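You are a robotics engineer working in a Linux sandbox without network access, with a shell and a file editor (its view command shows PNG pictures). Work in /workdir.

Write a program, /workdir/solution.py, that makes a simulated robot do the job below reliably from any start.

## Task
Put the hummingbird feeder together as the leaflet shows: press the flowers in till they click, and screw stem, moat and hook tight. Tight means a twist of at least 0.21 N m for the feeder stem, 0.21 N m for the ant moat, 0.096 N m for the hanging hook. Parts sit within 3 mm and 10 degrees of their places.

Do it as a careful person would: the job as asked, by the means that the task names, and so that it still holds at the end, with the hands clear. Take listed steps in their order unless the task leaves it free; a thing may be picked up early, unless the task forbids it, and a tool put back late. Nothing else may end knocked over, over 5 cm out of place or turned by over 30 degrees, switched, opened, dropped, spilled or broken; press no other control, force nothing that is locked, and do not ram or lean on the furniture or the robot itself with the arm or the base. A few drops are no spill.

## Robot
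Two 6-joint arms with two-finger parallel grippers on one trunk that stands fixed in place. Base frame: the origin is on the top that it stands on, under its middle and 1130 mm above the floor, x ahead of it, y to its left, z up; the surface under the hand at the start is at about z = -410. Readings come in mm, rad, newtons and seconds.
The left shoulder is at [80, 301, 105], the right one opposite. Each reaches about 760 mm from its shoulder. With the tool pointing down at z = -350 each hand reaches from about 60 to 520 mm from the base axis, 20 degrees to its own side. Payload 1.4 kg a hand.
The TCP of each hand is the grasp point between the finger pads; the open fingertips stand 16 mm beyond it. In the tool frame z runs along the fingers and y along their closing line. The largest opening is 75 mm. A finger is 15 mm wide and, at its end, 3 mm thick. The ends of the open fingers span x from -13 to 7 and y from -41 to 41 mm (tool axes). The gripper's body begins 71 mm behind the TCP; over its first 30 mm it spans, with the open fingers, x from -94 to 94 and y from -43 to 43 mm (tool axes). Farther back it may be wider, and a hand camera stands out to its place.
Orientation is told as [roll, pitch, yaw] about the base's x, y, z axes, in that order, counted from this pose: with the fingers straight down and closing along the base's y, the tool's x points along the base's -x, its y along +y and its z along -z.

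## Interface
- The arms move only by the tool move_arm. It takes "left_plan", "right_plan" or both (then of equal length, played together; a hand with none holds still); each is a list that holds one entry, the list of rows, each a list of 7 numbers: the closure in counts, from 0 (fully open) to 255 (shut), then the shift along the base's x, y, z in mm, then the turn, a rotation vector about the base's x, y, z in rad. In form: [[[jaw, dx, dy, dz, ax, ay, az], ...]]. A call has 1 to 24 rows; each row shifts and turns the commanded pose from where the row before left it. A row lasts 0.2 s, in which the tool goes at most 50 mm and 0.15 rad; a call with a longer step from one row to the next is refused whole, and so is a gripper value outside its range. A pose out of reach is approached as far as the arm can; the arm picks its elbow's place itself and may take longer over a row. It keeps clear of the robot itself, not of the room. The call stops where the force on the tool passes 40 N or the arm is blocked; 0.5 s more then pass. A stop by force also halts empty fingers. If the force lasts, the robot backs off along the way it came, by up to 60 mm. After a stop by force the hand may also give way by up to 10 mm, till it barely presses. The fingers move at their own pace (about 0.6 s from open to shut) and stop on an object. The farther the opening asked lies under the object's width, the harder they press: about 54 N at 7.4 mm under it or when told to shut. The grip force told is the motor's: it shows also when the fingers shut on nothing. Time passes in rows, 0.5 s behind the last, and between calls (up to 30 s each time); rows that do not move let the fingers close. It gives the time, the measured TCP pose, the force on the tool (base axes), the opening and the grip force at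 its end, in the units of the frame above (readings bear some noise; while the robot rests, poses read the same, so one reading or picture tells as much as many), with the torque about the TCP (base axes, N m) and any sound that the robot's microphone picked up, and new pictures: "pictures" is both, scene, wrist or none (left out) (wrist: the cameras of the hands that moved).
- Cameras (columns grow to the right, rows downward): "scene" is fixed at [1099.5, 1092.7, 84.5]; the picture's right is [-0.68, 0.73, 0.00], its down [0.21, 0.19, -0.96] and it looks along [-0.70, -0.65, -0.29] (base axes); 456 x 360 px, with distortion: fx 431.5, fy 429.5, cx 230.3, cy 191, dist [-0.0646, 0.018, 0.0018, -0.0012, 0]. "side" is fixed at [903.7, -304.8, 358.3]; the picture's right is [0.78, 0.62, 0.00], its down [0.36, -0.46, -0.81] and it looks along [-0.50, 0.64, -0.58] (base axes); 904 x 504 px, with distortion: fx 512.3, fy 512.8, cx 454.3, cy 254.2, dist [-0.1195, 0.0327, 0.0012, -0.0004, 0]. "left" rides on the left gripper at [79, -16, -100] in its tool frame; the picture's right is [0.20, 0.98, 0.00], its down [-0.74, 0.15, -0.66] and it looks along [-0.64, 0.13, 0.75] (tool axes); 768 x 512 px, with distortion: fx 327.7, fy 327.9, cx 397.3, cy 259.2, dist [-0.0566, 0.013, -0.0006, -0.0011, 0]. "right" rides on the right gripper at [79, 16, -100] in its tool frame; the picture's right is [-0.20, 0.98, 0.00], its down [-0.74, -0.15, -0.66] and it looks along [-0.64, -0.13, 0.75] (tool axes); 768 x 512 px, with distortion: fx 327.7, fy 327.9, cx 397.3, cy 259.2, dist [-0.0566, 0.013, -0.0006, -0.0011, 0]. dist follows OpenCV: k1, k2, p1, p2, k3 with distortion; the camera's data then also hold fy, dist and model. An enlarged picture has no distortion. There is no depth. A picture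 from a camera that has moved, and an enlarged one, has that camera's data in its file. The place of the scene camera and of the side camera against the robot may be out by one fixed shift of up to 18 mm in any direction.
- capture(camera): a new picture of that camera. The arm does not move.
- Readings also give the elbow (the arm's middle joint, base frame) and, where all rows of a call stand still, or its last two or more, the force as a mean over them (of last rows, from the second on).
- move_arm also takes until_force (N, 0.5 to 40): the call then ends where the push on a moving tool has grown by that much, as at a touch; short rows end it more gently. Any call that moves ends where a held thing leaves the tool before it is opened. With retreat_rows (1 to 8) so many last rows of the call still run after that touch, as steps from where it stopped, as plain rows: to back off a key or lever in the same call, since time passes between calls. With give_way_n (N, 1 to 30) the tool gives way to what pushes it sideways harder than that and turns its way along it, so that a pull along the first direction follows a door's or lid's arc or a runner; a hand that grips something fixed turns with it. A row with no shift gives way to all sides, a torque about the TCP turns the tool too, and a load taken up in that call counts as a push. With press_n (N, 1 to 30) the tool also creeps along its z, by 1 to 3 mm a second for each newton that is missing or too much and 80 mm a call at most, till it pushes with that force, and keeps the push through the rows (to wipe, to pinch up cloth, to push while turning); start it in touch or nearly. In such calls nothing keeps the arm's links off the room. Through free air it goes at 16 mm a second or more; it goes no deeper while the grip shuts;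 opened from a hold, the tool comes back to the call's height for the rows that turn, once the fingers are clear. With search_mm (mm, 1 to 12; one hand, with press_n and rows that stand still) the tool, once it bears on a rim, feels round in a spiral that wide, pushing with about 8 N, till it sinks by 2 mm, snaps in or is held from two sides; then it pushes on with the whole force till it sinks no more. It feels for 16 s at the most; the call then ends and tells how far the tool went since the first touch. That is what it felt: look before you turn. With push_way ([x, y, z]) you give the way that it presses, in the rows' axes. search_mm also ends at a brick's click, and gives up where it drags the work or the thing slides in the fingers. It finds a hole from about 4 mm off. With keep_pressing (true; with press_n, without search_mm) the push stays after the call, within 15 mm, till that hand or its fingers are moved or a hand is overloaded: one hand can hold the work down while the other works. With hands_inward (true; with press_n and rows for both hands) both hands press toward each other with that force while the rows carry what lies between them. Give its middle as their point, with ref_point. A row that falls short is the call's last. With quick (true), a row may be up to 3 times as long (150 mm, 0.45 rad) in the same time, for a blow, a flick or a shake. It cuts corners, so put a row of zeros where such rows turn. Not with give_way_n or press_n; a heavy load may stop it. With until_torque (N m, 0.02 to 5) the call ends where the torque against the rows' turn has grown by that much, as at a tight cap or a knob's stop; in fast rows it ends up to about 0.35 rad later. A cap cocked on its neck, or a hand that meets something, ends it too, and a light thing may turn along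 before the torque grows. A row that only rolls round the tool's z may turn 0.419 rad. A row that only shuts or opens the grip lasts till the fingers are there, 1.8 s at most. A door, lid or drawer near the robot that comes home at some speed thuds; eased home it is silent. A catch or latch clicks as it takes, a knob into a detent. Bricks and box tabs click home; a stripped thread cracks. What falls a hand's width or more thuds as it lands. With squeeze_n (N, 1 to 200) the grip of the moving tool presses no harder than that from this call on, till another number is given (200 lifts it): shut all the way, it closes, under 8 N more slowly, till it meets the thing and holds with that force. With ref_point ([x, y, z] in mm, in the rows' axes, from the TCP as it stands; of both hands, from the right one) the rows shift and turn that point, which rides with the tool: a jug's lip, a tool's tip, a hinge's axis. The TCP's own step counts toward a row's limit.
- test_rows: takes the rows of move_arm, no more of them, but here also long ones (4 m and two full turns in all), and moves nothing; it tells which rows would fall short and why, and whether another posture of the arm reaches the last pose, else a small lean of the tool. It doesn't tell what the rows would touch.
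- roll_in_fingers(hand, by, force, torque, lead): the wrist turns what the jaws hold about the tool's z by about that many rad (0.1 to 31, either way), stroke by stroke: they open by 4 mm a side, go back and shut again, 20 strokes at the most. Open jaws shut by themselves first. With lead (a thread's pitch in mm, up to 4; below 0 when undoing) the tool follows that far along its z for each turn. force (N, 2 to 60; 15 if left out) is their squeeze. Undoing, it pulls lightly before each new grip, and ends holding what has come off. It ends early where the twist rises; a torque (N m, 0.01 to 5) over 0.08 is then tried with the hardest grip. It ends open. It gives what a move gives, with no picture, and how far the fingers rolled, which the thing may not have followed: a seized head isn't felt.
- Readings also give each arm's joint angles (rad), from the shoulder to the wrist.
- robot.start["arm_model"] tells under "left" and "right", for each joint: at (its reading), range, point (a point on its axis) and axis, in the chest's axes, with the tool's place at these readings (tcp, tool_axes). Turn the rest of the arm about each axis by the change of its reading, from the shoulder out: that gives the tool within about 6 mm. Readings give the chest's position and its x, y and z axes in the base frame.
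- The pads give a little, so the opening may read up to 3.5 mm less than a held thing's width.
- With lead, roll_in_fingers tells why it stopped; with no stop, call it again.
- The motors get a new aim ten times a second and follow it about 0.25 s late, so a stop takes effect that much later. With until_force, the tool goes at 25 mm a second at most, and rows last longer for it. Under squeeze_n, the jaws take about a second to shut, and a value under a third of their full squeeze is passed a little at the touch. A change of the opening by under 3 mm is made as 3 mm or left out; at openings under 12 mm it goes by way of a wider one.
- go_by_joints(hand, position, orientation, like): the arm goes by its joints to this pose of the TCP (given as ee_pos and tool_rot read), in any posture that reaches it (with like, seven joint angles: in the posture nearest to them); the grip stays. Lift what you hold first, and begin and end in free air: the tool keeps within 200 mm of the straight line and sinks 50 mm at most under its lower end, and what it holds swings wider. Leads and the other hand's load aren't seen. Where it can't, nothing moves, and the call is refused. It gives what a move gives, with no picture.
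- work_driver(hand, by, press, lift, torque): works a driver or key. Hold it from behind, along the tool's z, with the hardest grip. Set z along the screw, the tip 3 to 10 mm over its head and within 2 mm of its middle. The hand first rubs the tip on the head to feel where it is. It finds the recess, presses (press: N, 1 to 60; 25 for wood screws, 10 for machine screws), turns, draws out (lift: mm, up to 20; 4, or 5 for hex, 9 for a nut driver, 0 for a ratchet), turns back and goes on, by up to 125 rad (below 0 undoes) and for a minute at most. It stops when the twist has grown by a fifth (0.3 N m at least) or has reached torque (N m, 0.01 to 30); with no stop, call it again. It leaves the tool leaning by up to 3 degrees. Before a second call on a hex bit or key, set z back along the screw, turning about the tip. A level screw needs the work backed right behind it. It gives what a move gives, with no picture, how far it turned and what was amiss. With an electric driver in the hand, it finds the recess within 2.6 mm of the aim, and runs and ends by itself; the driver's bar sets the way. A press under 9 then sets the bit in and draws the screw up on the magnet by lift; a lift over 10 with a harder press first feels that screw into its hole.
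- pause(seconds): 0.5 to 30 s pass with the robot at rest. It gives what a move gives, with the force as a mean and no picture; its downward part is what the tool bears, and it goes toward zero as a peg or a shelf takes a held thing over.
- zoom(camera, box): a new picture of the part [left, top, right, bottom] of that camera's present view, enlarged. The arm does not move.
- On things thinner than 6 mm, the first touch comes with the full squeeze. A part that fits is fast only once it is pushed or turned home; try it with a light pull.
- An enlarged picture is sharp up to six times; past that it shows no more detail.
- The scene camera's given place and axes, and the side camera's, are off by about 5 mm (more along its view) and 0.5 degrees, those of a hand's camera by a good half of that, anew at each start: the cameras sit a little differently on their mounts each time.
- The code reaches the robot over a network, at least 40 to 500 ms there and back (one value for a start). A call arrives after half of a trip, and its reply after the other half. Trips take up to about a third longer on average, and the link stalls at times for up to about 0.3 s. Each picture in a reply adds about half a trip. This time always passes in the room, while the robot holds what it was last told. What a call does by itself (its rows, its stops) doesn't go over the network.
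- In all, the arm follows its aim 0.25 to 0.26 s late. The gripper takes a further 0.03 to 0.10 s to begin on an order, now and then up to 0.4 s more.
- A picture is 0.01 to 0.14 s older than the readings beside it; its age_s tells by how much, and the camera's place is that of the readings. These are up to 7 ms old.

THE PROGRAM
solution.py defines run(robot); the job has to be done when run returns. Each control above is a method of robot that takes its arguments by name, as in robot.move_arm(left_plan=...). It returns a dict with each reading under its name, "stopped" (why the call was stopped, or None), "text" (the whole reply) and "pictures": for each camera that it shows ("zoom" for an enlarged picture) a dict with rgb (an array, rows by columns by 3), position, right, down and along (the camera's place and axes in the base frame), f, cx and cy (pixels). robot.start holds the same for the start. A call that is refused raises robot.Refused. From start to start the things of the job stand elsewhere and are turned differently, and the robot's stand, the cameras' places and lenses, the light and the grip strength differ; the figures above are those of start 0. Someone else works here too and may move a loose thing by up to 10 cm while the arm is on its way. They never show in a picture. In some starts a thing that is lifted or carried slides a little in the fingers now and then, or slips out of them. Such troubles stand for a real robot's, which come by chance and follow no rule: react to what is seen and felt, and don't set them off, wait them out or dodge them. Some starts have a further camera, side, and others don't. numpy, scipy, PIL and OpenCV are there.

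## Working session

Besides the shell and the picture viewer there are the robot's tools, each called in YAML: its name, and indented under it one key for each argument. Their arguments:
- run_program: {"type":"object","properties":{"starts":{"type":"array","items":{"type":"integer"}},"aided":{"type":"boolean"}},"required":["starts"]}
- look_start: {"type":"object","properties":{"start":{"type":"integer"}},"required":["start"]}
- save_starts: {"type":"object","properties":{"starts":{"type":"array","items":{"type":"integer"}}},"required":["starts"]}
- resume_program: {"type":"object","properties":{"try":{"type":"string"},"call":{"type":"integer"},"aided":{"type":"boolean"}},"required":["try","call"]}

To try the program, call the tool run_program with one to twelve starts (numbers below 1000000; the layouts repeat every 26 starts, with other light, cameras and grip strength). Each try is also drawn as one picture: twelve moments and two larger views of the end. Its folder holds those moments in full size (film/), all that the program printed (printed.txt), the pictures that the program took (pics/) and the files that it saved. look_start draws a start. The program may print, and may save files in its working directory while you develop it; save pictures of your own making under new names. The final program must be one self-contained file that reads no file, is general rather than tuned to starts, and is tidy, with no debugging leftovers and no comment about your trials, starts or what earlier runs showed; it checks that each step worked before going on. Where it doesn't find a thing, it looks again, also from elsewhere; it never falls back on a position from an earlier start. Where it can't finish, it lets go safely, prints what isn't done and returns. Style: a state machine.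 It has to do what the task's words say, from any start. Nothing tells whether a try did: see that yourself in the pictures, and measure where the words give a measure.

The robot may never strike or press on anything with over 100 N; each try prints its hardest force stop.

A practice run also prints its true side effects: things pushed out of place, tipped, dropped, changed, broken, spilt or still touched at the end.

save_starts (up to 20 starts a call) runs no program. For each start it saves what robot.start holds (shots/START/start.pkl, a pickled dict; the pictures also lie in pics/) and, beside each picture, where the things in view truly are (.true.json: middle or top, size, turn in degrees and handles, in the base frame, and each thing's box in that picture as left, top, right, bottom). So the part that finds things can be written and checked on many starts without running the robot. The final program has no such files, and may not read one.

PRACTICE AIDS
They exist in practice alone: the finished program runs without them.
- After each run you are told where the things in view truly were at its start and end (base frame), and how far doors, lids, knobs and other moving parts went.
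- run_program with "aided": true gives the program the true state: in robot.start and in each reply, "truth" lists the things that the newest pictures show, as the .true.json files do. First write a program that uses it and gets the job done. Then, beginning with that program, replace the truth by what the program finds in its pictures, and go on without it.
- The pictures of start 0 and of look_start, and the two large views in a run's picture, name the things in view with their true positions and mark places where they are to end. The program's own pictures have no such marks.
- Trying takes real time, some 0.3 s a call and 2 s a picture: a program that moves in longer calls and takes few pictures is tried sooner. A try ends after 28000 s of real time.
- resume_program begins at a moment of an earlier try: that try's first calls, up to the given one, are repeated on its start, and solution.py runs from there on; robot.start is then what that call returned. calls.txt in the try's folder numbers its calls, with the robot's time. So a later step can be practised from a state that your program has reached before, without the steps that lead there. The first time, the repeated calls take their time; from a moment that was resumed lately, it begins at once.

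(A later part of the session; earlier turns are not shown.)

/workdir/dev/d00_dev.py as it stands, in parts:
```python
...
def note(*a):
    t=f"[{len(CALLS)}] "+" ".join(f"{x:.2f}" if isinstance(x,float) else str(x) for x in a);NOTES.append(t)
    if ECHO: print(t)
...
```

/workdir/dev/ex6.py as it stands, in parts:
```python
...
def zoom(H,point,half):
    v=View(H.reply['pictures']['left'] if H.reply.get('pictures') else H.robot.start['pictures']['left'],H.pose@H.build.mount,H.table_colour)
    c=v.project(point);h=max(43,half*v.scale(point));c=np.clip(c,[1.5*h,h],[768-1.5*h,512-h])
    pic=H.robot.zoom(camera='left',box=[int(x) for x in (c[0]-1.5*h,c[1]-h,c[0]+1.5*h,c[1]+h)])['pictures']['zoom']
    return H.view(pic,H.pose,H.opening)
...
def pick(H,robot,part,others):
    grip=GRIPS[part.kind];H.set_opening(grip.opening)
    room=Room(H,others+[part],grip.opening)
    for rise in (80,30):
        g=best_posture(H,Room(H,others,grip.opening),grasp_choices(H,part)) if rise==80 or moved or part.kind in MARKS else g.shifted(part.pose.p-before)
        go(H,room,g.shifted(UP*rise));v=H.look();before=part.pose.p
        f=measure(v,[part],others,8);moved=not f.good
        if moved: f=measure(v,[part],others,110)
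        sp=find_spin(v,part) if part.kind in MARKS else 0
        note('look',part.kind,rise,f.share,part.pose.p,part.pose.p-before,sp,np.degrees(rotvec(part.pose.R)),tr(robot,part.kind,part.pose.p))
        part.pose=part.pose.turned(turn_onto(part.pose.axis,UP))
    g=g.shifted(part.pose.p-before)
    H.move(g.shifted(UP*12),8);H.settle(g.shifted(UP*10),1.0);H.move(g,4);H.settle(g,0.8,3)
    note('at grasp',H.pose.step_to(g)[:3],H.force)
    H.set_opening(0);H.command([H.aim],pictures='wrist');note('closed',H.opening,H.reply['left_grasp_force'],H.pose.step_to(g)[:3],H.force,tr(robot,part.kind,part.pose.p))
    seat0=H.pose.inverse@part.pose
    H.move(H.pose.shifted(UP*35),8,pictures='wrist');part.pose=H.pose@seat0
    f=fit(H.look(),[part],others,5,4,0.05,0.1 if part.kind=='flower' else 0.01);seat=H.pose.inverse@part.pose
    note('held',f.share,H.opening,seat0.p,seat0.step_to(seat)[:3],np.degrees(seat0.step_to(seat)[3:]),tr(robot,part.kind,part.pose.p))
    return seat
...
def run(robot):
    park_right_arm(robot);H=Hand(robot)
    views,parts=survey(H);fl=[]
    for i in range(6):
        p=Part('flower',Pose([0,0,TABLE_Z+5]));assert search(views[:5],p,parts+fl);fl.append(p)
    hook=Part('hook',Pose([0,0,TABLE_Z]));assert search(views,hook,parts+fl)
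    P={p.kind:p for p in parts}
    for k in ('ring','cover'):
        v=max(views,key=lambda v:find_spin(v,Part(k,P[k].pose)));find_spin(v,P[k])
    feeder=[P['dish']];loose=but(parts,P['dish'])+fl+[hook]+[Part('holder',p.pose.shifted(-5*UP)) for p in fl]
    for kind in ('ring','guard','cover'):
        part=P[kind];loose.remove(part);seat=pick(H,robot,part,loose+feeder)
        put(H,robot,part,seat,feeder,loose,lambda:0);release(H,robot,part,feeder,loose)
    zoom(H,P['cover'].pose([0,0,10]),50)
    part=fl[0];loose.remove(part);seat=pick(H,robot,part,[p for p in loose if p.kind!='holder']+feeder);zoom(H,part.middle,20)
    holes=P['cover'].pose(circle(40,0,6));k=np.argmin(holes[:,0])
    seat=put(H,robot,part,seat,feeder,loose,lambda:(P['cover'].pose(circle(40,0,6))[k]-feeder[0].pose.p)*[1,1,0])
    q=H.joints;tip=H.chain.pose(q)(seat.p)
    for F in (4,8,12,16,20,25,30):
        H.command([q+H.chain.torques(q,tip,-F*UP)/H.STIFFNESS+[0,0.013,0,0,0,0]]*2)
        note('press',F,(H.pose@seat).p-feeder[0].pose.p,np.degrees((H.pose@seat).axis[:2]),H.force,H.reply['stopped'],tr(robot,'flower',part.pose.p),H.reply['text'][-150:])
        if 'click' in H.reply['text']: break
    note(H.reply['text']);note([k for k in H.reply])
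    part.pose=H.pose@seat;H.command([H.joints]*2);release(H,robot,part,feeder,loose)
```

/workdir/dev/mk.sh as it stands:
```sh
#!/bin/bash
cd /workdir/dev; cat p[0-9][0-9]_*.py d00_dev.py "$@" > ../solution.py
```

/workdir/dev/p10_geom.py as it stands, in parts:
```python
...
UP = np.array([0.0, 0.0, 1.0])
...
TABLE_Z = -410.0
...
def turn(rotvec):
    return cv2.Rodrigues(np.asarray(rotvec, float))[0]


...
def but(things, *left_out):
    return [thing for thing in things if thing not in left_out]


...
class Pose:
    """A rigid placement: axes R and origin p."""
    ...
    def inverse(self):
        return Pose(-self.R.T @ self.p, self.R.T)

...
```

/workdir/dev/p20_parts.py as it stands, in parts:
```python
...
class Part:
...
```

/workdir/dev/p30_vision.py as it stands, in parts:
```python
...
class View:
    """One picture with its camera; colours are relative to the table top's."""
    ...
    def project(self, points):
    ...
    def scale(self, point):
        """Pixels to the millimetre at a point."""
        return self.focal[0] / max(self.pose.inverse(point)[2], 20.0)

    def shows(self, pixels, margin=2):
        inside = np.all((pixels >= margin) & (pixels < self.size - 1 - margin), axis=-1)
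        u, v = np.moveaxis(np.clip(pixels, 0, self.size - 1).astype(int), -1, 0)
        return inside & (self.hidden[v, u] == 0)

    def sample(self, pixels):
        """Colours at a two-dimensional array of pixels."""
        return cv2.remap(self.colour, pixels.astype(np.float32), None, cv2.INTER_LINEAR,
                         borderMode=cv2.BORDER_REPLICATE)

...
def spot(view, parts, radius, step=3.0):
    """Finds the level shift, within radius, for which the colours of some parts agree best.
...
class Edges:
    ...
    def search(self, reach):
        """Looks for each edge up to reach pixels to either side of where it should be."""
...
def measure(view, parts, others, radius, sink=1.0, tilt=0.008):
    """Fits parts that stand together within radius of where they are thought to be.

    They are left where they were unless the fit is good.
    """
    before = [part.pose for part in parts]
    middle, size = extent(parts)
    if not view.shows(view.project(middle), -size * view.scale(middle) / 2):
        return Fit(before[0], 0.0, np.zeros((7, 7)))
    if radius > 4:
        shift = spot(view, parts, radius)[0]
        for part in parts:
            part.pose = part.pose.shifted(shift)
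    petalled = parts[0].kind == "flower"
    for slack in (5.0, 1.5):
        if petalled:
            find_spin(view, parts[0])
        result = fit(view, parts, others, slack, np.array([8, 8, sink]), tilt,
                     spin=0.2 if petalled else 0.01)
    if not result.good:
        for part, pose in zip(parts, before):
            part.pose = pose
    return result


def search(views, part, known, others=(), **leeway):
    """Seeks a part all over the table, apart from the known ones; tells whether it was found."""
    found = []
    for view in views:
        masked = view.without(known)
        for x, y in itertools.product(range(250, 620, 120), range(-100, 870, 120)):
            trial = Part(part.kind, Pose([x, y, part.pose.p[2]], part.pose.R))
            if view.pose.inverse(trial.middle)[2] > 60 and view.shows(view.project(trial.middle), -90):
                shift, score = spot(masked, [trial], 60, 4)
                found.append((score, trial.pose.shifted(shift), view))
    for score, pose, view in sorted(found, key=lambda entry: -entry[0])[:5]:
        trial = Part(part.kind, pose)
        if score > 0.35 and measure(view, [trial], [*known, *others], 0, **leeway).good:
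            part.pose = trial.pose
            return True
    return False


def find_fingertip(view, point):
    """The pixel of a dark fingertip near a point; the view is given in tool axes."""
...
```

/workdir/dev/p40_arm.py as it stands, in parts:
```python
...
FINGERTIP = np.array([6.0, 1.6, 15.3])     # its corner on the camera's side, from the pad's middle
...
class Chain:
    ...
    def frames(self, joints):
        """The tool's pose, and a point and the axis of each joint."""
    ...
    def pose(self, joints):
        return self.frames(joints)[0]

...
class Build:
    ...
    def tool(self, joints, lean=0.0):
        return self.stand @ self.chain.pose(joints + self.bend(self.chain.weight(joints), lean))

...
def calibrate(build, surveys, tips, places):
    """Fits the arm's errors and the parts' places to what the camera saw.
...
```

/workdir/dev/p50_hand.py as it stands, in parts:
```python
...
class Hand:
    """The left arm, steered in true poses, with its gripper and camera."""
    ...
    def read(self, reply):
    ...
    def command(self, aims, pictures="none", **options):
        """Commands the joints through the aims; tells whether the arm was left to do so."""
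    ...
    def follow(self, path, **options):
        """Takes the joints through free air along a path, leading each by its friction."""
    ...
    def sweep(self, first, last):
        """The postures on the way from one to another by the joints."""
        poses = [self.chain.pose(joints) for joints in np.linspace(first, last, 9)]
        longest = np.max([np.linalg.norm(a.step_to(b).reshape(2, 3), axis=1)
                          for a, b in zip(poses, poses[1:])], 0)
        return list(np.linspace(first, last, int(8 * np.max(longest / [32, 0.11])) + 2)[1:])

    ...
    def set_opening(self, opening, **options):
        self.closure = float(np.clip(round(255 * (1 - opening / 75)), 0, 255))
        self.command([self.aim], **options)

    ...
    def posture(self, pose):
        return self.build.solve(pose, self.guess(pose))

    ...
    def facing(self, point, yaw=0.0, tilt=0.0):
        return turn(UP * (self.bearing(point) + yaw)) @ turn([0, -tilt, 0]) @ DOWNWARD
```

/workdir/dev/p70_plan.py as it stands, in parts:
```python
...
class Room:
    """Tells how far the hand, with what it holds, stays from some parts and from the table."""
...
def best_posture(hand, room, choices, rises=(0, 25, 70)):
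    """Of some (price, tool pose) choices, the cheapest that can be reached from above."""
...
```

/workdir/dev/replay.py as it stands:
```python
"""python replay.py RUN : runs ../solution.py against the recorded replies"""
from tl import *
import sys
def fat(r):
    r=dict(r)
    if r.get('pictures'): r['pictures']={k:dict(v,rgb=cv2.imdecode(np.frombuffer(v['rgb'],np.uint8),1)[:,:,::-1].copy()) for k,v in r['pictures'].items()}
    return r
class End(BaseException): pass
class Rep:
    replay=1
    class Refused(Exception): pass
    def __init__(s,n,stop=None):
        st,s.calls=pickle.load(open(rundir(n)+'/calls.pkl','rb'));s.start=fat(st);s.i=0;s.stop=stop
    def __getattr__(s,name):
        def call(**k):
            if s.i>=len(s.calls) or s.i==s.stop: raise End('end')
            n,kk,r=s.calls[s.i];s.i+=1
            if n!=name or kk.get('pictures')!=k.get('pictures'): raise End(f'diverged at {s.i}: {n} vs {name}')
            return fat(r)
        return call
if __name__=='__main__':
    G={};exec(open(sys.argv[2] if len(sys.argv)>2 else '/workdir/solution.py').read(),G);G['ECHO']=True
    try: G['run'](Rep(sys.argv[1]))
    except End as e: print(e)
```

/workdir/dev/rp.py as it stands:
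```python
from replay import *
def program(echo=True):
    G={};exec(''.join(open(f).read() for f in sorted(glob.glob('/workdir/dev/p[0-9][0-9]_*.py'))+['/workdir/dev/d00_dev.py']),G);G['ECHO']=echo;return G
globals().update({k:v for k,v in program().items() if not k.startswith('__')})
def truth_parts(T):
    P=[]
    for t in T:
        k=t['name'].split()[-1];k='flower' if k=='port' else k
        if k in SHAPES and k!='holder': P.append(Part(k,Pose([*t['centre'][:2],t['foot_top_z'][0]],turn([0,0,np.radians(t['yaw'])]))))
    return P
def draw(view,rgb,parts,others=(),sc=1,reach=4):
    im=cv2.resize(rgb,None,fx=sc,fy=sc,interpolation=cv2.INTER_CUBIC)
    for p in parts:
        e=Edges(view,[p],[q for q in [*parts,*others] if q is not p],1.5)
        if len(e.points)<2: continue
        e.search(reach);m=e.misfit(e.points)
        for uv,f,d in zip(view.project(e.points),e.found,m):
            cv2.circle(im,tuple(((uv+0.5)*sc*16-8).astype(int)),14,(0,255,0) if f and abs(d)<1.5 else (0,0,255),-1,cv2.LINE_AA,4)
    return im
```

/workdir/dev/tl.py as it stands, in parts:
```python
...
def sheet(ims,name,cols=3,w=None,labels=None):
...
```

View /workdir/pics/s1.png

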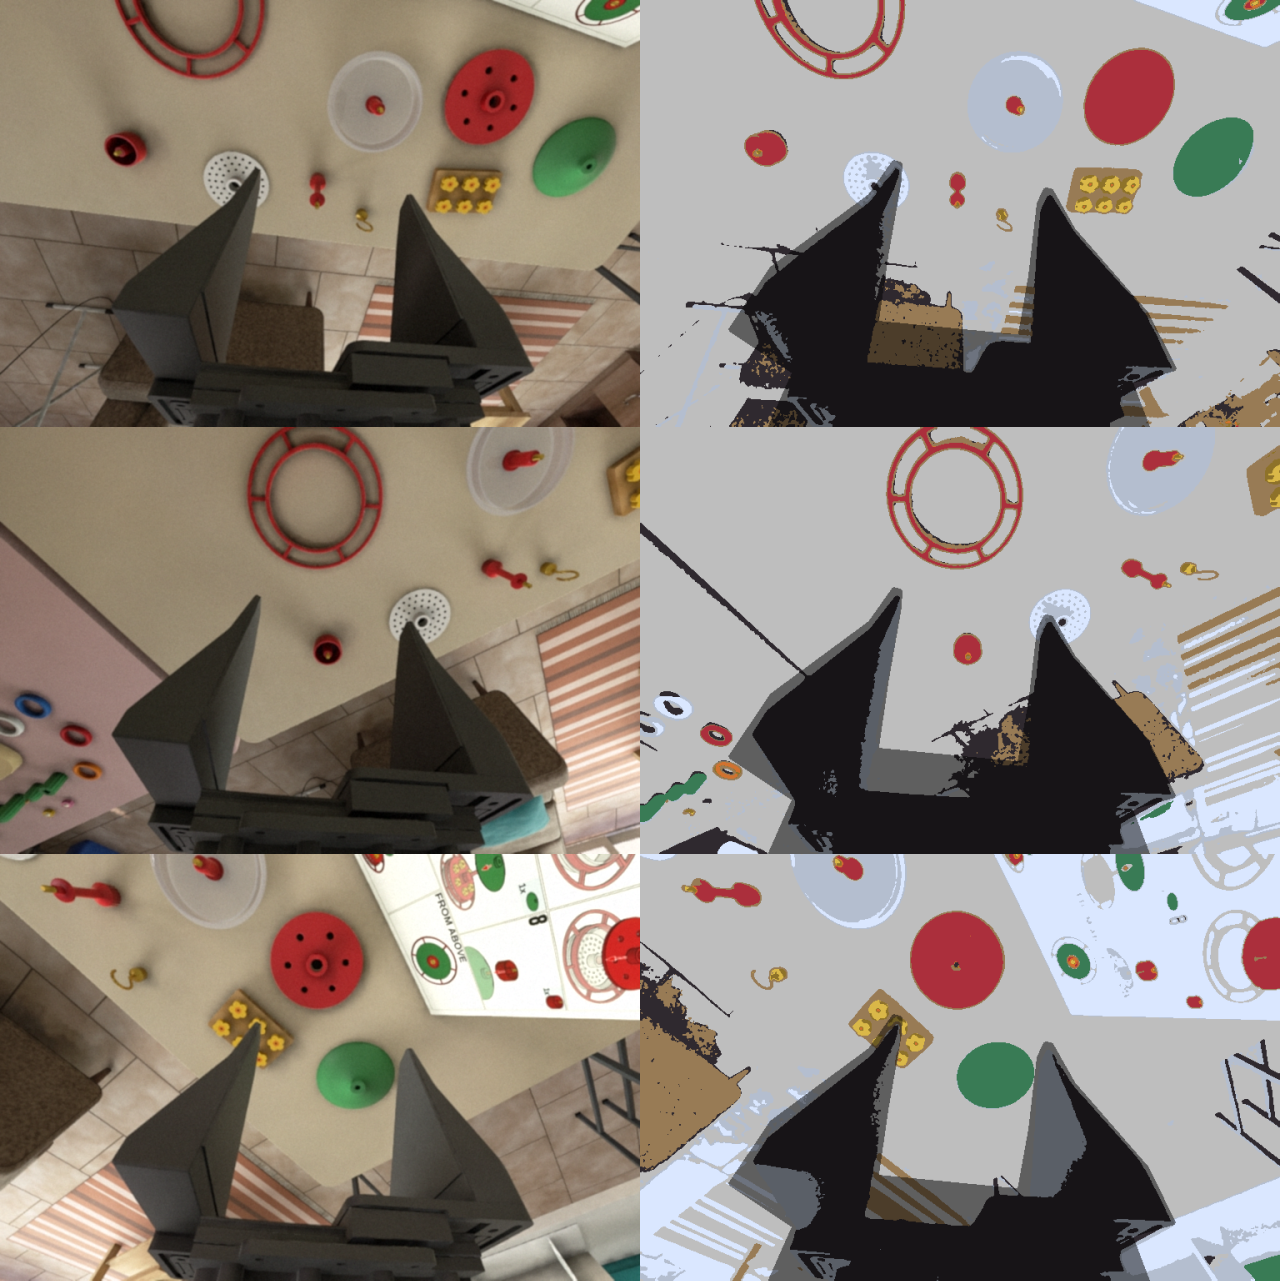

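```bash
cd /workdir/dev
python - <<'E'
s=open('p30_vision.py').read()
s=s.replace('''    def shows(self, pixels, margin=2):
        inside = np.all((pixels >= margin) & (pixels < self.size - 1 - margin), axis=-1)
        u, v = np.moveaxis(np.clip(pixels, 0, self.size - 1).astype(int), -1, 0)
        return inside & (self.hidden[v, u] == 0)
''','''    def frames(self, point, margin):
        """Whether a point lies in the picture, or less than margin (mm) outside it."""
        beyond = np.abs(self.project(point) - self.size / 2) - self.size / 2
        return self.pose.inverse(point)[2] > 40 and beyond.max() < margin * self.scale(point)

    def shows(self, pixels):
        inside = np.all((pixels >= 2) & (pixels < self.size - 3), axis=-1)
        u, v = np.moveaxis(np.clip(pixels, 0, self.size - 1).astype(int), -1, 0)
        return inside & (self.hidden[v, u] == 0)
''')
s=s.replace("if not view.shows(view.project(middle), -size * view.scale(middle) / 2):","if not view.frames(middle, size / 3):")
s=s.replace("if view.pose.inverse(trial.middle)[2] > 60 and view.shows(view.project(trial.middle), -90):","if view.frames(trial.middle, 70):")
open('p30_vision.py','w').write(s)
E
cat > p60_survey.py <<'E'

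# ---------------------------------------------------------------- getting one's bearings

# Outlooks: bearing (deg) and distance from the arm's base, height, yaw and tilt (deg) of the tool.
CLOSE_UPS = [(48, 440, -240, 0, 10), (42, 400, -240, 80, 0), (20, 370, -230, -75, 0),
             (5, 280, -260, 0, 20), (0, 400, -240, 60, -15), (-15, 400, -230, 100, 0),
             (-40, 400, -250, 0, 0), (-35, 300, -240, -50, 15), (-25, 290, -250, 20, 25),
             (-5, 330, -270, 0, -5)]
OVERVIEW = [(-38, 320, -90, 0, -5), (0, 320, -90, 0, -5), (42, 360, -90, 0, -5)]
LANDMARKS = ["dish", "ring", "guard", "cover", "shade", "moat", "stem"]


class Trouble(Exception):
    """Something that the program cannot set right."""


def park_right_arm(robot):
    shift = np.array([300, -250, 112]) - robot.start["right_ee_pos"]
    count = int(np.linalg.norm(shift) / 35) + 1
    robot.move_arm(right_plan=[[[0, *(shift / count).tolist(), 0, 0, 0]] * count])


def outlook_pose(hand, outlook):
    bearing, distance, z, yaw, tilt = outlook
    point = hand.chain.points[0] * [1, 1, 0] + turn(UP * np.radians(bearing)) @ [distance, 0, z]
    return Pose(point, hand.facing(point, np.radians(yaw), np.radians(tilt)))


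def visit(hand, outlook):
    """Takes a picture from an outlook; returns it with the joint readings."""
    joints = hand.posture(outlook_pose(hand, outlook))
    if joints is not None:
        hand.follow(hand.sweep(hand.joints, joints))
    hand.command([hand.aim], pictures="wrist")
    return hand.reply["pictures"]["left"], hand.joints, hand.lean, hand.opening


def shot_view(hand, shot):
    picture, joints, lean, opening = shot
    return hand.view(picture, hand.build.tool(joints, lean), opening)


def table_colour(view):
    """The commonest colour on the part of the table before the arm."""
    points = np.stack(np.mgrid[260:500:6, 100:550:6, TABLE_Z:TABLE_Z + 1], -1).reshape(1, -1, 3)
    pixels = view.project(points)
    return np.median(view.sample(pixels)[view.shows(pixels)], 0)


def see_fingertips(hand):
    """Pixels of both fingertips at several openings, which tie the camera to the fingers."""
    tips = []
    for opening in (20, 48, 75):
        hand.set_opening(opening)
        picture = hand.robot.zoom(camera="left", box=[250, 120, 550, 320])["pictures"]["zoom"]
        view = View(picture, hand.build.mount, hand.table_colour)
        for side in (-1, 1):
            point = (FINGERTIP + [0, hand.opening / 2, 0]) * [1, side, 1]
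            pixel = find_fingertip(view, point)
            if pixel is not None:
                tips.append((view, point, pixel))
    return tips


def survey(hand):
    """Looks over the table and learns the arm's errors; returns the views, the newest first."""
    hand.table_colour = table_colour(shot_view(hand, visit(hand, OVERVIEW[1])))
    tips = see_fingertips(hand)
    shots = [visit(hand, outlook) for outlook in CLOSE_UPS]
    tips += see_fingertips(hand)
    shots += [visit(hand, outlook) for outlook in OVERVIEW]
    if len(tips) < 4:
        raise Trouble("the fingertips cannot be made out")
    views = [shot_view(hand, shot) for shot in shots[len(CLOSE_UPS):]]
    parts = [Part(kind, Pose([0, 0, TABLE_Z])) for kind in LANDMARKS]
    places = {part.kind: part.pose.p for part in parts if search(views, part, [], sink=8, tilt=0.03)}
    for radius, sink, tilt in ((40, 8, 0.03), (8, 2, 0.01)):
        surveys = []
        for shot in shots:
            view = shot_view(hand, shot)
            parts = [Part(kind, Pose(place)) for kind, place in places.items()]
            fits = {part.kind: measure(view, [part], but(parts, part), radius, sink, tilt)
                    for part in parts}
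            fits = {kind: result for kind, result in fits.items() if result.share > 0.65}
            if fits:
                surveys.append((shot[1], shot[2], view.pose, fits))
        if len(surveys) < 6:
            raise Trouble("too few of the parts are in sight")
        hand.build, places, scatter = calibrate(hand.build, surveys, tips, places)
        note("survey", [len(s[3]) for s in surveys], len(tips), round(scatter, 2))
    return ([shot_view(hand, shot) for shot in shots[::-1]],
            [Part(kind, Pose(place)) for kind, place in places.items()])
E
python - <<'E'
from rp import *
r=Rep('10_0');H=Hand(r)
for o in OVERVIEW: print(H.posture(outlook_pose(H,o)))
print(H.chain.limits.T)
E
sed -i 's/search(views\[:5\],p/search(views[:3],p/' ex6.py; ./mk.sh ex6.py
```

```text
[0.66 0.7  1.8  0.73 1.57 0.  ]
[0.   0.7  1.8  0.73 1.57 0.  ]
[-0.73  0.82  1.56  0.84  1.57  0.  ]
[[-2.58 -1.54  0.03 -1.54  0.03 -2.06]
 [ 3.02  2.06  3.05  1.54  3.11  2.06]]
```

run_program:
  starts: [0]
  aided: true

```text
start 0: the program ran to its end; ended at 69 s after 42 calls; force stops 0; side effects: none; picture: runs/011_start0/film.png
truly, at the start (base frame, mm): nectar dish middle [343.0, 367.0, -379.0], turned 89.0 degrees; perch ring middle [258.0, 118.0, -404.0], turned 116.0 degrees; insect guard middle [495.0, 176.0, -402.0], turned 92.0 degrees; feeder cover middle [308.0, 529.0, -398.0], turned 86.0 degrees; sun shade middle [368.0, 720.0, -393.0], turned 60.0 degrees; flower port middle [476.0, 516.0, -394.0], turned 97.0 degrees; flower port middle [471.0, 552.0, -394.0], turned 97.0 degrees; flower port middle [466.0, 587.0, -394.0], turned 97.0 degrees; flower port middle [436.0, 511.0, -394.0], turned 97.0 degrees; flower port middle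 [431.0, 546.0, -394.0], turned 97.0 degrees; flower port middle [427.0, 582.0, -394.0], turned 97.0 degrees; feeder stem middle [470.0, 305.0, -361.0], turned 86.0 degrees; ant moat middle [458.0, 17.0, -390.0], turned 87.0 degrees; hanging hook middle [521.0, 389.0, -381.0], turned 82.0 degrees
truly, at the end (base frame, mm): nectar dish middle [343.0, 367.0, -379.0], turned 89.0 degrees; perch ring middle [258.0, 118.0, -404.0], turned 116.0 degrees; insect guard middle [495.0, 176.0, -402.0], turned 92.0 degrees; feeder cover middle [308.0, 529.0, -398.0], turned 86.0 degrees; sun shade middle [368.0, 720.0, -393.0], turned 60.0 degrees; flower port middle [476.0, 516.0, -394.0], turned 97.0 degrees; flower port middle [471.0, 552.0, -394.0], turned 97.0 degrees; flower port middle [466.0, 587.0, -394.0], turned 97.0 degrees; flower port middle [436.0, 511.0, -394.0], turned 97.0 degrees; flower port middle [431.0, 546.0, -394.0], turned 97.0 degrees; flower port middle [427.0, 582.0, -394.0], turned 97.0 degrees; feeder stem middle [470.0, 305.0, -361.0], turned 86.0 degrees; ant moat middle [458.0, 17.0, -390.0], turned 87.0 degrees; hanging hook middle [521.0, 389.0, -381.0], turned 82.0 degrees; leaflet middle [101.0, 489.0, -277.0], turned 87.0 degrees; flower holder middle [451.0, 549.0, -403.0], turned 97.0 degrees
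[42] Traceback (most recent call last):
  File "solution.py", line 1070, in run
    try: fn(spy)
         ~~^^^^^
  File "solution.py", line 1139, in run
    p=Part('flower',Pose([0,0,TABLE_Z+5]));assert search(views[:3],p,parts+fl);fl.append(p)
                                                  ~~~~~~^^^^^^^^^^^^^^^^^^^^^^
AssertionError
```

```bash
cd /workdir/dev; cat ../runs/011_start0/notes.txt | head -2; cat > an22.py <<'E'
from rp import *
r=Rep(sys.argv[1]);park_right_arm(r);H=Hand(r);views,parts=survey(H);T=truth_parts(r.start['truth'])
for t in T:
    if t.kind=='flower':
        o=[]
        for v in views:
            q=Part('flower',t.pose)
            if v.frames(q.middle,0):
                s=spot(v,[q],10,4)[1];f=measure(v,[q],parts,10);o.append(f'{v.scale(q.middle):.1f}:{s:.2f}/{f.share:.2f}')
        print(t.pose.p,*o)
sheet([cv2.resize(np.clip(v.colour*170,0,255).astype(np.uint8),None,fx=1,fy=1) for v in views[:6]],'s1',3,420)
E
python an22.py 11_0
```

```text
[42] survey [1, 2, 3, 4, 4, 5, 2, 2, 4, 5, 4, 6, 3] 12 1.10
[42] survey [1, 2, 3, 4, 4, 5, 2, 2, 4, 5, 4, 6, 3] 12 0.89
[0] survey [1, 2, 3, 4, 4, 5, 2, 2, 4, 5, 4, 6, 3] 12 1.10
[0] survey [1, 2, 3, 4, 4, 5, 2, 2, 4, 5, 4, 6, 3] 12 0.89
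[ 476.  516. -405.] 0.8:0.62/0.72 0.7:0.43/0.68 1.1:0.55/0.66 1.0:0.56/0.45 0.7:0.44/0.50 0.9:0.42/0.51 0.9:0.39/0.54 1.4:0.49/0.56 1.6:0.68/0.72
[ 471.  552. -405.] 0.8:0.59/0.76 0.7:0.51/0.62 1.1:0.45/0.58 1.0:0.29/0.47 0.7:0.15/0.37 0.9:0.13/0.87 0.9:0.57/0.44 1.5:0.60/0.65 1.4:0.57/0.72
[ 466.  587. -405.] 0.7:0.47/0.84 0.7:0.55/0.70 1.1:0.48/0.64 0.6:0.29/0.42 0.8:0.05/0.00 0.9:0.56/0.53 1.5:0.64/0.79 1.3:0.53/0.72
[ 436.  511. -405.] 0.8:0.32/0.66 0.8:0.27/0.59 1.2:0.33/0.53 1.1:0.28/0.35 0.7:0.32/0.46 0.9:0.11/0.00 1.1:0.37/0.54 1.5:0.46/0.60 1.7:0.26/0.70
[ 431.  546. -405.] 0.8:0.27/0.63 0.8:0.27/0.57 1.2:0.36/0.44 0.7:0.03/0.37 0.9:0.00/0.00 1.0:0.30/0.38 1.6:0.39/0.78 1.6:0.43/0.70
[ 427.  582. -405.] 0.8:0.42/0.67 0.8:0.32/0.60 1.2:0.25/0.51 0.6:0.27/0.46 0.9:0.00/0.00 1.0:0.43/0.60 1.4:0.59/0.76 1.4:0.45/0.67
```

View /workdir/pics/s1.png

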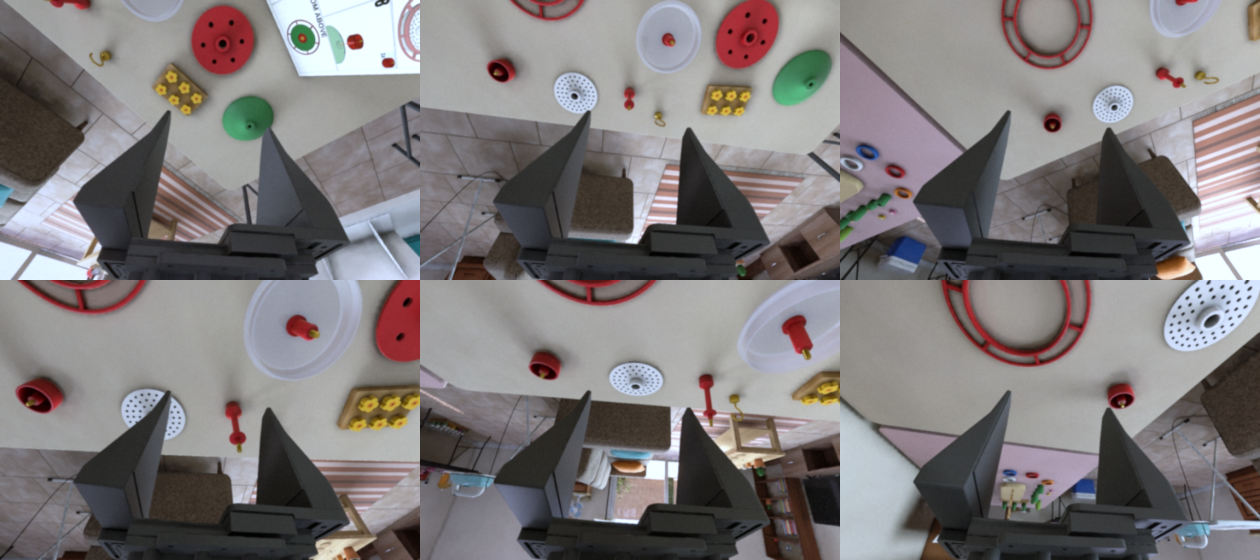

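```bash
cd /workdir/dev; python - <<'E'
s=open('ex6.py').read()
a=s.index('    for i in range(6):\n');b=s.index('    P={p.kind')
s=s[:a]+'''    TT=robot.start['truth'];off=[p for p in parts if p.kind=='dish'][0].pose.p[:2]-TT[0]['centre'][:2]
    fl=[Part('flower',Pose([*(t['centre'][:2]+off),TABLE_Z+5])) for t in TT if t['name']=='flower port']
    hook=[Part('hook',Pose([*(t['centre'][:2]+off),TABLE_Z])) for t in TT if t['name']=='hanging hook'][0]
'''+s[b:]
s=s.replace("seat=pick(H,robot,part,[p for p in loose if p.kind!='holder']+feeder)","seat=pick(H,robot,part,loose+feeder)")
s=s.replace("g=best_posture(H,Room(H,others,grip.opening)","g=best_posture(H,Room(H,[p for p in others if part.kind!='flower' or p.kind!='holder'],grip.opening)")
open('ex6.py','w').write(s)
E
./mk.sh ex6.py
```

```text
(no output)
```

run_program:
  starts: [0]
  aided: true

```text
start 0: the program ran to its end; ended at 69 s after 42 calls; force stops 0; side effects: none; picture: runs/012_start0/film.png
truly, at the start (base frame, mm): nectar dish middle [343.0, 367.0, -379.0], turned 89.0 degrees; perch ring middle [258.0, 118.0, -404.0], turned 116.0 degrees; insect guard middle [495.0, 176.0, -402.0], turned 92.0 degrees; feeder cover middle [308.0, 529.0, -398.0], turned 86.0 degrees; sun shade middle [368.0, 720.0, -393.0], turned 60.0 degrees; flower port middle [476.0, 516.0, -394.0], turned 97.0 degrees; flower port middle [471.0, 552.0, -394.0], turned 97.0 degrees; flower port middle [466.0, 587.0, -394.0], turned 97.0 degrees; flower port middle [436.0, 511.0, -394.0], turned 97.0 degrees; flower port middle [431.0, 546.0, -394.0], turned 97.0 degrees; flower port middle [427.0, 582.0, -394.0], turned 97.0 degrees; feeder stem middle [470.0, 305.0, -361.0], turned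 86.0 degrees; ant moat middle [458.0, 17.0, -390.0], turned 87.0 degrees; hanging hook middle [521.0, 389.0, -381.0], turned 82.0 degrees
truly, at the end (base frame, mm): nectar dish middle [343.0, 367.0, -379.0], turned 89.0 degrees; perch ring middle [258.0, 118.0, -404.0], turned 116.0 degrees; insect guard middle [495.0, 176.0, -402.0], turned 92.0 degrees; feeder cover middle [308.0, 529.0, -398.0], turned 86.0 degrees; sun shade middle [368.0, 720.0, -393.0], turned 60.0 degrees; flower port middle [476.0, 516.0, -394.0], turned 97.0 degrees; flower port middle [471.0, 552.0, -394.0], turned 97.0 degrees; flower port middle [466.0, 587.0, -394.0], turned 97.0 degrees; flower port middle [436.0, 511.0, -394.0], turned 97.0 degrees; flower port middle [431.0, 546.0, -394.0], turned 97.0 degrees; flower port middle [427.0, 582.0, -394.0], turned 97.0 degrees; feeder stem middle [470.0, 305.0, -361.0], turned 86.0 degrees; ant moat middle [458.0, 17.0, -390.0], turned 87.0 degrees; hanging hook middle [521.0, 389.0, -381.0], turned 82.0 degrees; leaflet middle [101.0, 489.0, -277.0], turned 87.0 degrees; flower holder middle [451.0, 549.0, -403.0], turned 97.0 degrees
[42] Traceback (most recent call last):
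  File "solution.py", line 1070, in run
    try: fn(spy)
         ~~^^^^^
  File "solution.py", line 1143, in run
    v=max(views,key=lambda v:find_spin(v,Part(k,P[k].pose)));find_spin(v,P[k])
  File "solution.py", line 1143, in <lambda>
    v=max(views,key=lambda v:find_spin(v,Part(k,P[k].pose)));find_spin(v,P[k])
                                                ~^^^
KeyError: 'ring'
```

```bash
cd /workdir/dev; python - <<'E'
s=open('p60_survey.py').read()
s=s.replace("OVERVIEW = [(-38, 320, -90, 0, -5), (0, 320, -90, 0, -5), (42, 360, -90, 0, -5)]","OVERVIEW = [(-38, 300, -90, 0, -20), (-30, 330, -90, 0, -3), (0, 320, -90, 0, -5),\n            (35, 350, -90, 0, -18), (42, 380, -90, 0, 0)]")
s=s.replace("visit(hand, OVERVIEW[1])","visit(hand, OVERVIEW[2])")
open('p60_survey.py','w').write(s)
E
python - <<'E'
from rp import *
r=Rep('10_0');H=Hand(r)
pic=r.start['pictures']['left'];V=[]
for o in OVERVIEW:
    p=outlook_pose(H,o);print(H.posture(p));V.append(H.view(pic,p,75))
for y in range(860,-121,-40):
    print('%4d'%y,''.join(str(sum(bool(v.shows(v.project(np.array([x,y,-400.])))) for v in V)) for x in range(140,660,20)))
E
./mk.sh ex6.py
```

```text
[0.66 0.88 1.58 1.03 1.57 0.  ]
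[0.52 0.7  1.79 0.7  1.57 0.  ]
[0.   0.7  1.8  0.73 1.57 0.  ]
[-0.61  1.01  1.29  1.15  1.57  0.  ]
[-0.73  0.81  1.57  0.76  1.57  0.  ]
 860 22222222211001222223332222
 820 22222222211122222333333322
 780 22222222222222233333333332
 740 22222223322223333333333333
 700 22222333322333333333333333
 660 22223333333333333333333222
 620 22223333334444444443222221
 580 11122333344444444444555533
 540 11111233444444555555543333
 500 11111223344455555544333333
 460 01111133333555555555554444
 420 00011133333444555555555555
 380 00000223334444444555555555
 340 00001113334444444445555555
 300 00011111244444444444445555
 260 00111111333444444444444443
 220 01111111233333443333332222
 180 11111112233333334333332211
 140 11111112233333333344333311
 100 11111122223333333333333322
  60 11111222223333333333333333
  20 11111222223333333333333333
 -20 11112222111333323333333333
 -60 11122222211223332223333332
-100 11222222211122233222223222
```

run_program:
  starts: [0]
  aided: true

```text
start 0: the program ran to its end; ended at 298 s after 189 calls; force stops 0; side effects: none; picture: runs/013_start0/film.png
truly, at the start (base frame, mm): nectar dish middle [343.0, 367.0, -379.0], turned 89.0 degrees; perch ring middle [258.0, 118.0, -404.0], turned 116.0 degrees; insect guard middle [495.0, 176.0, -402.0], turned 92.0 degrees; feeder cover middle [308.0, 529.0, -398.0], turned 86.0 degrees; sun shade middle [368.0, 720.0, -393.0], turned 60.0 degrees; flower port middle [476.0, 516.0, -394.0], turned 97.0 degrees; flower port middle [471.0, 552.0, -394.0], turned 97.0 degrees; flower port middle [466.0, 587.0, -394.0], turned 97.0 degrees; flower port middle [436.0, 511.0, -394.0], turned 97.0 degrees; flower port middle [431.0, 546.0, -394.0], turned 97.0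 degrees; flower port middle [427.0, 582.0, -394.0], turned 97.0 degrees; feeder stem middle [470.0, 305.0, -361.0], turned 86.0 degrees; ant moat middle [458.0, 17.0, -390.0], turned 87.0 degrees; hanging hook middle [521.0, 389.0, -381.0], turned 82.0 degrees
truly, at the end (base frame, mm): nectar dish middle [343.0, 367.0, -379.0], turned 89.0 degrees; perch ring middle [343.0, 367.0, -386.0], turned -156.0 degrees; insect guard middle [343.0, 367.0, -392.0], turned 120.0 degrees; feeder cover middle [343.0, 367.0, -370.0], turned 57.0 degrees; sun shade middle [368.0, 720.0, -393.0], turned 60.0 degrees; flower port middle [299.0, 367.0, -360.0], turned 64.0 degrees; flower port middle [469.0, 550.0, -394.0], turned 95.0 degrees; flower port middle [465.0, 585.0, -394.0], turned 95.0 degrees; flower port middle [432.0, 510.0, -394.0], turned 95.0 degrees; flower port middle [429.0, 546.0, -394.0], turned 95.0 degrees; flower port middle [426.0, 582.0, -394.0], turned 95.0 degrees; feeder stem middle [470.0, 305.0, -361.0], turned 86.0 degrees; ant moat middle [458.0, 17.0, -390.0], turned 87.0 degrees; hanging hook middle [521.0, 389.0, -381.0], turned 82.0 degrees; leaflet middle [101.0, 489.0, -277.0], turned 87.0 degrees; flower holder middle [449.0, 548.0, -403.0], turned 95.0 degrees
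```

```bash
cd /workdir; grep -v '  settle' runs/013_start0/notes.txt | cut -c1-250 | sed -e 's/  */ /g' -e 's/\.0,/,/g' -e 's/\.0\]/]/g' -e 's/(\[343, 367, -379\], \[-410, -348\], 89, 0)/D0/' | tail -n +17
```

```text
[72] down 17 [-2.71 -1.56 17. ] [0.21 0.15] [-1.1 -0.4 1.3] None None ([341, 366, -386], [-392, -380], -162, 0)
[73] down 15 [-2.64 -1.45 16.57] [0.43 0.28] [-1. -0.3 2.7] None None ([341, 366, -386], [-392, -380], -162, 0)
[74] down 12 [-2.59 -1.37 15.91] [0.92 0.53] [-1.1 -0.4 4.6] None None ([341, 366, -385], [-393, -377], -162, 1)
[77] placed 0.90 [-2.87 -1.43 17.58] [ 0.23 0.73 78.3 ] 0.67 ([341, 366, -386], [-392, -381], -162, 0) ([342, 366, -379], [-410, -348], 89, 0)
[79] go 19 True None [4.14 0.46 0.56]
[79] look guard 80 0.97 [ 497.09 173.04 -409.28] [-0.96 -0.61 0.72] 0 [-0.1 0.08 -0. ] ([495, 176, -402], [-410, -394], 92, 0)
[80] go 8 True None [ 1.22 -0.37 -0.03]
[80] look guard 30 0.96 [ 497.22 173.87 -408.65] [0.13 0.83 0.63] 0 [-0.1 0.32 -0. ] ([495, 176, -402], [-410, -394], 92, 0)
[88] at grasp [0.45 0.3 0.07] [ 1.3 -1. -1.4]
[90] closed 24.40 53.40 [ 0.37 0.45 -0. ] [ 1.1 -0.4 -0.1] ([495, 176, -402], [-410, -394], 92, 0)
[91] held 1.00 24.40 [ 1.78 0.59 22.98] [-0.38 -0.56 -1.46] [ 0.39 0.8 -0.07] ([493, 176, -368], [-376, -360], 92, 0)
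[92] go 20 True None [ 1.65 -0.04 0.61]
[92] hover 86.58 0.94 [ 0.21 1.12 -0.63] [-0.07 -0.14 0. ] held 0.92 [ 0.36 -0.03 0. ] rel [-2.42 -1.22 86.51] [0.19 0.29] ([342, 365, -316], [-325, -307], 121, 1) ([342, 366, -379], [-410, -348], 89, 0)
[95] hover 62 0.87 [-0.16 -0.07 0.12] [-0.03 -0.12 -0. ] held 0.91 [-0.25 0. 0.24] rel [ 0.5 0.15 61.07] [-0.13 -0.18] ([344, 367, -341], [-350, -332], 121, 1) ([342, 366, -379], [-410, -348], 89, 0)
[102] hover 54 0.84 [ 0.79 -0.18 0.25] [-0.02 -0.1 0.01] held 0.89 [-0.03 -0.05 0.18] rel [-1.79 0.06 53.49] [ 0.05 -0.19] ([342, 367, -348], [-357, -340], 121, 1) ([342, 366, -379], [-410, -348], 89, 0)
[106] down 50 [-1.64 -0.27 49.8 ] [ 0.08 -0.04] [0.4 0. 1. ] None None ([343, 367, -352], [-360, -343], 121, 1)
[107] down 44 [-2.22 -0.72 42.83] [0.41 0.11] [ 0. -0.6 1. ] None None ([342, 367, -359], [-367, -350], 121, 0)
[108] down 38 [-2.76 -0.79 37.37] [0.51 0.14] [-0.6 -0.3 0.7] None None ([342, 366, -364], [-373, -356], 121, 0)
[109] down 32 [-1.81 -0.69 30.91] [0.13 0.05] [0.3 0.4 1.1] None None ([343, 367, -371], [-379, -362], 121, 0)
[110] down 26 [-2.16 -0.36 25.12] [ 0.14 -0.03] [-0.9 -1.2 0.6] None None ([342, 367, -377], [-385, -368], 120, 1)
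[111] down 20 [-3.03 -0.76 19.11] [0.42 0.1 ] [ 0.2 -0.2 0.8] None None ([342, 367, -382], [-391, -374], 120, 0)
[112] down 14 [-2.74 -0.76 13.42] [0.39 0.09] [ 0.2 -0.8 0.4] None None ([342, 367, -388], [-397, -380], 120, 0)
[113] down 10 [-2.16 -0.43 9.63] [0.43 0.11] [-1.5 0.1 2.2] None None ([343, 367, -392], [-400, -384], 121, 0)
[114] down 8 [-2.2 -0.49 9.58] [0.44 0.1 ] [-1.3 -0.4 5.5] None None ([343, 367, -392], [-400, -384], 121, 0)
[115] down 5 [-2.23 -0.49 9.3 ] [0.9 0.24] [-3. -0.1 9.9] None None ([343, 367, -392], [-401, -383], 120, 0)
[118] placed 0.25 [-2.12 -0.3 9.27] [-0.14 0.87 28.86] 0 ([343, 367, -392], [-400, -384], 120, 0) ([342, 367, -379], [-410, -348], 89, 0)
[120] go 11 True None [1.27 0.46 0.77]
[120] look cover 80 0.96 [ 308.5 527.97 -410.41] [-0.32 -0.25 -0.41] 0.78 [-0.14 0.03 26.83] ([308, 529, -398], [-410, -386], 86, 0)
[121] go 8 True None [ 2.26 2.52 -0.15]
[121] look cover 30 0.96 [ 308.92 528.11 -410.5 ] [ 0.42 0.14 -0.09] 0.89 [-0.12 0.06 26.67] ([308, 529, -398], [-410, -386], 86, 0)
[124] at grasp [-0.46 -0.1 1.27] [-1.1 0. 1.2]
[126] closed 26.00 53.90 [-0.72 -0.74 1.13] [0.4 0.3 1.4] ([308, 529, -398], [-410, -386], 86, 0)
[127] held 0.98 26.00 [ 2.14 -0.08 28.36] [ 0.29 -0.04 -0.7 ] [0.04 0.51 0. ] ([307, 527, -365], [-377, -353], 86, 0)
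[128] go 13 True None [1.16 0.33 0.37]
[128] hover 86.32 0.96 [ 0.92 0.7 -0.05] [ 0.06 0.05 -0. ] held 0.96 [0.03 0.04 0.18] rel [-2. -1.16 85.82] [-0.29 0.36] ([343, 366, -314], [-327, -302], 57, 0) ([342, 367, -379], [-410, -348], 89, 0)
[135] hover 56 0.97 [-1.03 -0.37 -0. ] [-0. 0.03 -0. ] held 0.96 [ 0.01 -0.03 0.05] rel [ 0.67 0.14 56.09] [-0.07 0.02] ([345, 368, -344], [-356, -331], 57, 0) ([342, 367, -379], [-410, -348], 89, 0)
[140] hover 48 0.93 [0.35 0.16 0.02] [ 0. -0.02 0. ] held 0.98 [-0.03 0.01 0.08] rel [-0.71 -0.39 48.05] [-0.08 -0.07] ([344, 367, -351], [-364, -339], 57, 0) ([342, 367, -379], [-410, -348], 89, 0)
[145] down 44 [-0.62 0.07 44.09] [-0.08 0.02] [ 0.1 -0.8 1.1] None None ([344, 368, -355], [-367, -343], 57, 0)
[146] down 38 [-2.5 -0.47 37.08] [0.26 0.1 ] [-0.5 -1. 1.1] None None ([343, 367, -362], [-375, -350], 57, 0)
[147] down 32 [-2.56 -0.54 30.89] [0.22 0.09] [-0.7 -0.2 0.9] None None ([343, 367, -369], [-381, -356], 57, 0)
[148] down 28 [-2.35 -0.56 30.01] [0.72 0.2 ] [-1. -0.2 4.2] None None ([343, 367, -369], [-382, -356], 57, 1)
[149] down 26 [-2.14 -0.63 29.77] [0.83 0.22] [-1.6 -0.7 6.6] None None ([343, 367, -369], [-382, -356], 57, 1)
[152] placed 0.94 [-2.12 -0.16 29.8 ] [-0.5 0.72 -2.86] 1.00 ([343, 367, -370], [-382, -358], 57, 0) ([342, 367, -379], [-410, -348], 89, 0)
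[155] go 13 True None [0.97 1.47 0.5 ]
[155] look flower 80 0.85 [ 476.17 515.3 -405.71] [-0.54 1.03 -0.71] 0.40 [-0.23 -0.09 31.18] ([476, 516, -394], [-405, -384], 97, 0)
[156] go 8 True None [0.97 0.79 0.39]
[156] look flower 30 0.84 [ 476.11 514.87 -406.15] [-0.06 -0.43 -0.45] 0.50 [-0.28 0.08 21.48] ([476, 516, -394], [-405, -384], 97, 0)
[159] at grasp [0.35 0.24 0.29] [ 0.1 0.7 -0.7]
[161] closed 23.00 54.00 [0.67 0.21 0.52] [-1.2 0.1 2.6] ([475, 516, -394], [-405, -384], 97, 0)
[162] held 0.89 23.00 [ 3.8 -0.4 29.96] [-1.16 0.49 1.85] [-0.64 0.02 -3.11] ([472, 514, -362], [-372, -351], 97, 1)
[164] go 16 True None [4.09 0.95 0.49]
[164] hover 63 0.87 [-0.64 -0.92 -1.05] [-0.07 -0.04 0.02] held 0.90 [ 0.21 0.2 -0.18] rel [-45.95 1.77 63.65] [-0. 0.01] ([298, 368, -335], [-346, -324], 64, 0) ([342, 367, -379], [-410, -348], 89, 0)
[168] hover 50 0.84 [0.03 0.01 0.12] [-0.06 -0.02 0.02] held 0.92 [ 0.44 -0.03 -0.55] rel [-42.77 1.22 50.26] [0.41 0.08] ([302, 368, -349], [-360, -338], 64, 1) ([342, 367, -379], [-410, -348], 89, 0)
[172] hover 42 0.80 [-0.28 0.39 0.15] [-0.03 -0.01 0.02] held 0.84 [-0.08 -0.04 -0.09] rel [-41.39 1. 41.69] [-0.34 0.14] ([303, 368, -358], [-368, -347], 64, 0) ([342, 367, -379], [-410, -348], 89, 0)
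[177] down 38 [-2.37 -0.79 38.39] [0.35 0.09] [-0.8 0.2 4.7] None None ([299, 367, -360], [-371, -350], 64, 1)
[178] down 32 [-2.55 -0.81 37.96] [0.47 0.12] [-2.5 -0.6 17.6] None None ([299, 367, -361], [-371, -350], 64, 1)
[179] press 4 [-45.51 0.9 38.18] [0.54 0.19] [-0.5 -0.6 12.1] None ([299, 367, -361], [-371, -350], 64, 1) bout the tool's z of: [2.269, -2.094]
chest position: [-0.1, 0, 104.8]
chest axes: [[1, 0, 0.0001], [0, 1, 0.0002], [-0.0001, -0.0002, 1]]
[180] press 8 [-45.53 0.87 38.13] [0.55 0.19] [ 0.2 -0.1 11.7] None ([299, 367, -361], [-371, -350], 64, 1) bout the tool's z of: [2.269, -2.094]
chest position: [-0.1, 0, 104.8]
chest axes: [[1, 0, 0.0001], [0, 1, 0.0001], [-0.0001, -0.0001, 1]]
[181] press 12 [-46.2 0.6 38.08] [0.62 0.2 ] [ 0.2 -0.7 14.5] None ([299, 367, -361], [-371, -350], 64, 1) bout the tool's z of: [2.269, -2.094]
chest position: [-0.1, 0, 104.8]
chest axes: [[1, 0, 0.0001], [0, 1, 0.0002], [-0.0001, -0.0002, 1]]
[182] press 16 [-45.79 0.74 37.76] [0.58 0.17] [ 0.3 0.4 19.2] None ([299, 367, -361], [-371, -350], 64, 1) bout the tool's z of: [2.269, -2.094]
chest position: [-0.1, 0, 104.8]
chest axes: [[1, 0, 0.0002], [0, 1, 0.0002], [-0.0002, -0.0002, 1]]
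[183] press 20 [-46.24 0.77 37.63] [0.64 0.17] [-0.7 -0.1 22.9] None ([299, 367, -361], [-371, -350], 64, 1) bout the tool's z of: [2.269, -2.094]
chest position: [-0.1, 0, 104.8]
chest axes: [[1, 0, 0.0002], [0, 1, 0.0003], [-0.0002, -0.0003, 1]]
[184] press 25 [-47.17 0.41 37.36] [0.75 0.2 ] [-0.6 -0.4 26. ] None ([299, 367, -361], [-371, -350], 64, 1) bout the tool's z of: [2.269, -2.094]
chest position: [-0.1, 0, 104.8]
chest axes: [[1, 0, 0.0003], [0, 1, 0.0003], [-0.0003, -0.0003, 1]]
[185] press 30 [-47.86 0.17 36.99] [0.83 0.23] [-0.7 -0.2 30.5] None ([299, 367, -361], [-371, -350], 64, 1) bout the tool's z of: [2.269, -2.094]
chest position: [-0.1, 0, 104.8]
chest axes: [[1, 0, 0.0003], [0, 1, 0.0004], [-0.0003, -0.0004, 1]]
[185] t: 291.7
left_ee_pos: [291.2, 367.7, -345.1]
left_tool_rot: [0.007, -0.232, 0.296]
left_ft_force: [-0.7, -0.2, 30.5]
left_ft_torque: [-0.05, -0.13, 0.03]
left_grip_width: 23.0
left_grasp_force: 53.9
left_joint angles: [-0.281, 1.417, 0, 2.175, -0.682, 1.581, 0.016]
left_elbow: [329.9, 378, 145.9]
right_ee_pos: [300.3, -250.5, 111.8]
right_tool_rot: [-0.012, 0.016, 0.01]
right_ft_force: [1.5, -0.2, -0.7]
right_ft_torque: [-0.02, 0.01, -0.01]
right_grip_width: 75.0
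right_grasp_force: 0.0
right_joint angles: [0.18, 0.08, 0, 1.798, 1.281, 1.581, 0.169]
right_elbow: [99.9, -293, 368.1]
left joints allow a turn about the tool's z of: [2.269, -2.094]
chest position: [-0.1, 0, 104.8]
chest axes: [[1, 0, 0.0003], [0, 1, 0.0004], [-0.0003, -0.0004, 1]]
[185] ['stopped', 'text', 't', 'left_ee_pos', 'left_tool_rot', 'left_ft_force', 'left_ft_torque', 'left_grip_width', 'left_grasp_force', 'left_joint angles', 'left_elbow', 'right_ee_pos', 'right_tool_rot', 'right_ft_force', 'right_ft_torque', 'right_
[189] placed 0.91 [-48.47 -0.03 39.85] [-0.58 1.14 -8.07] 0.50 ([299, 367, -360], [-371, -350], 64, 0) D0
```

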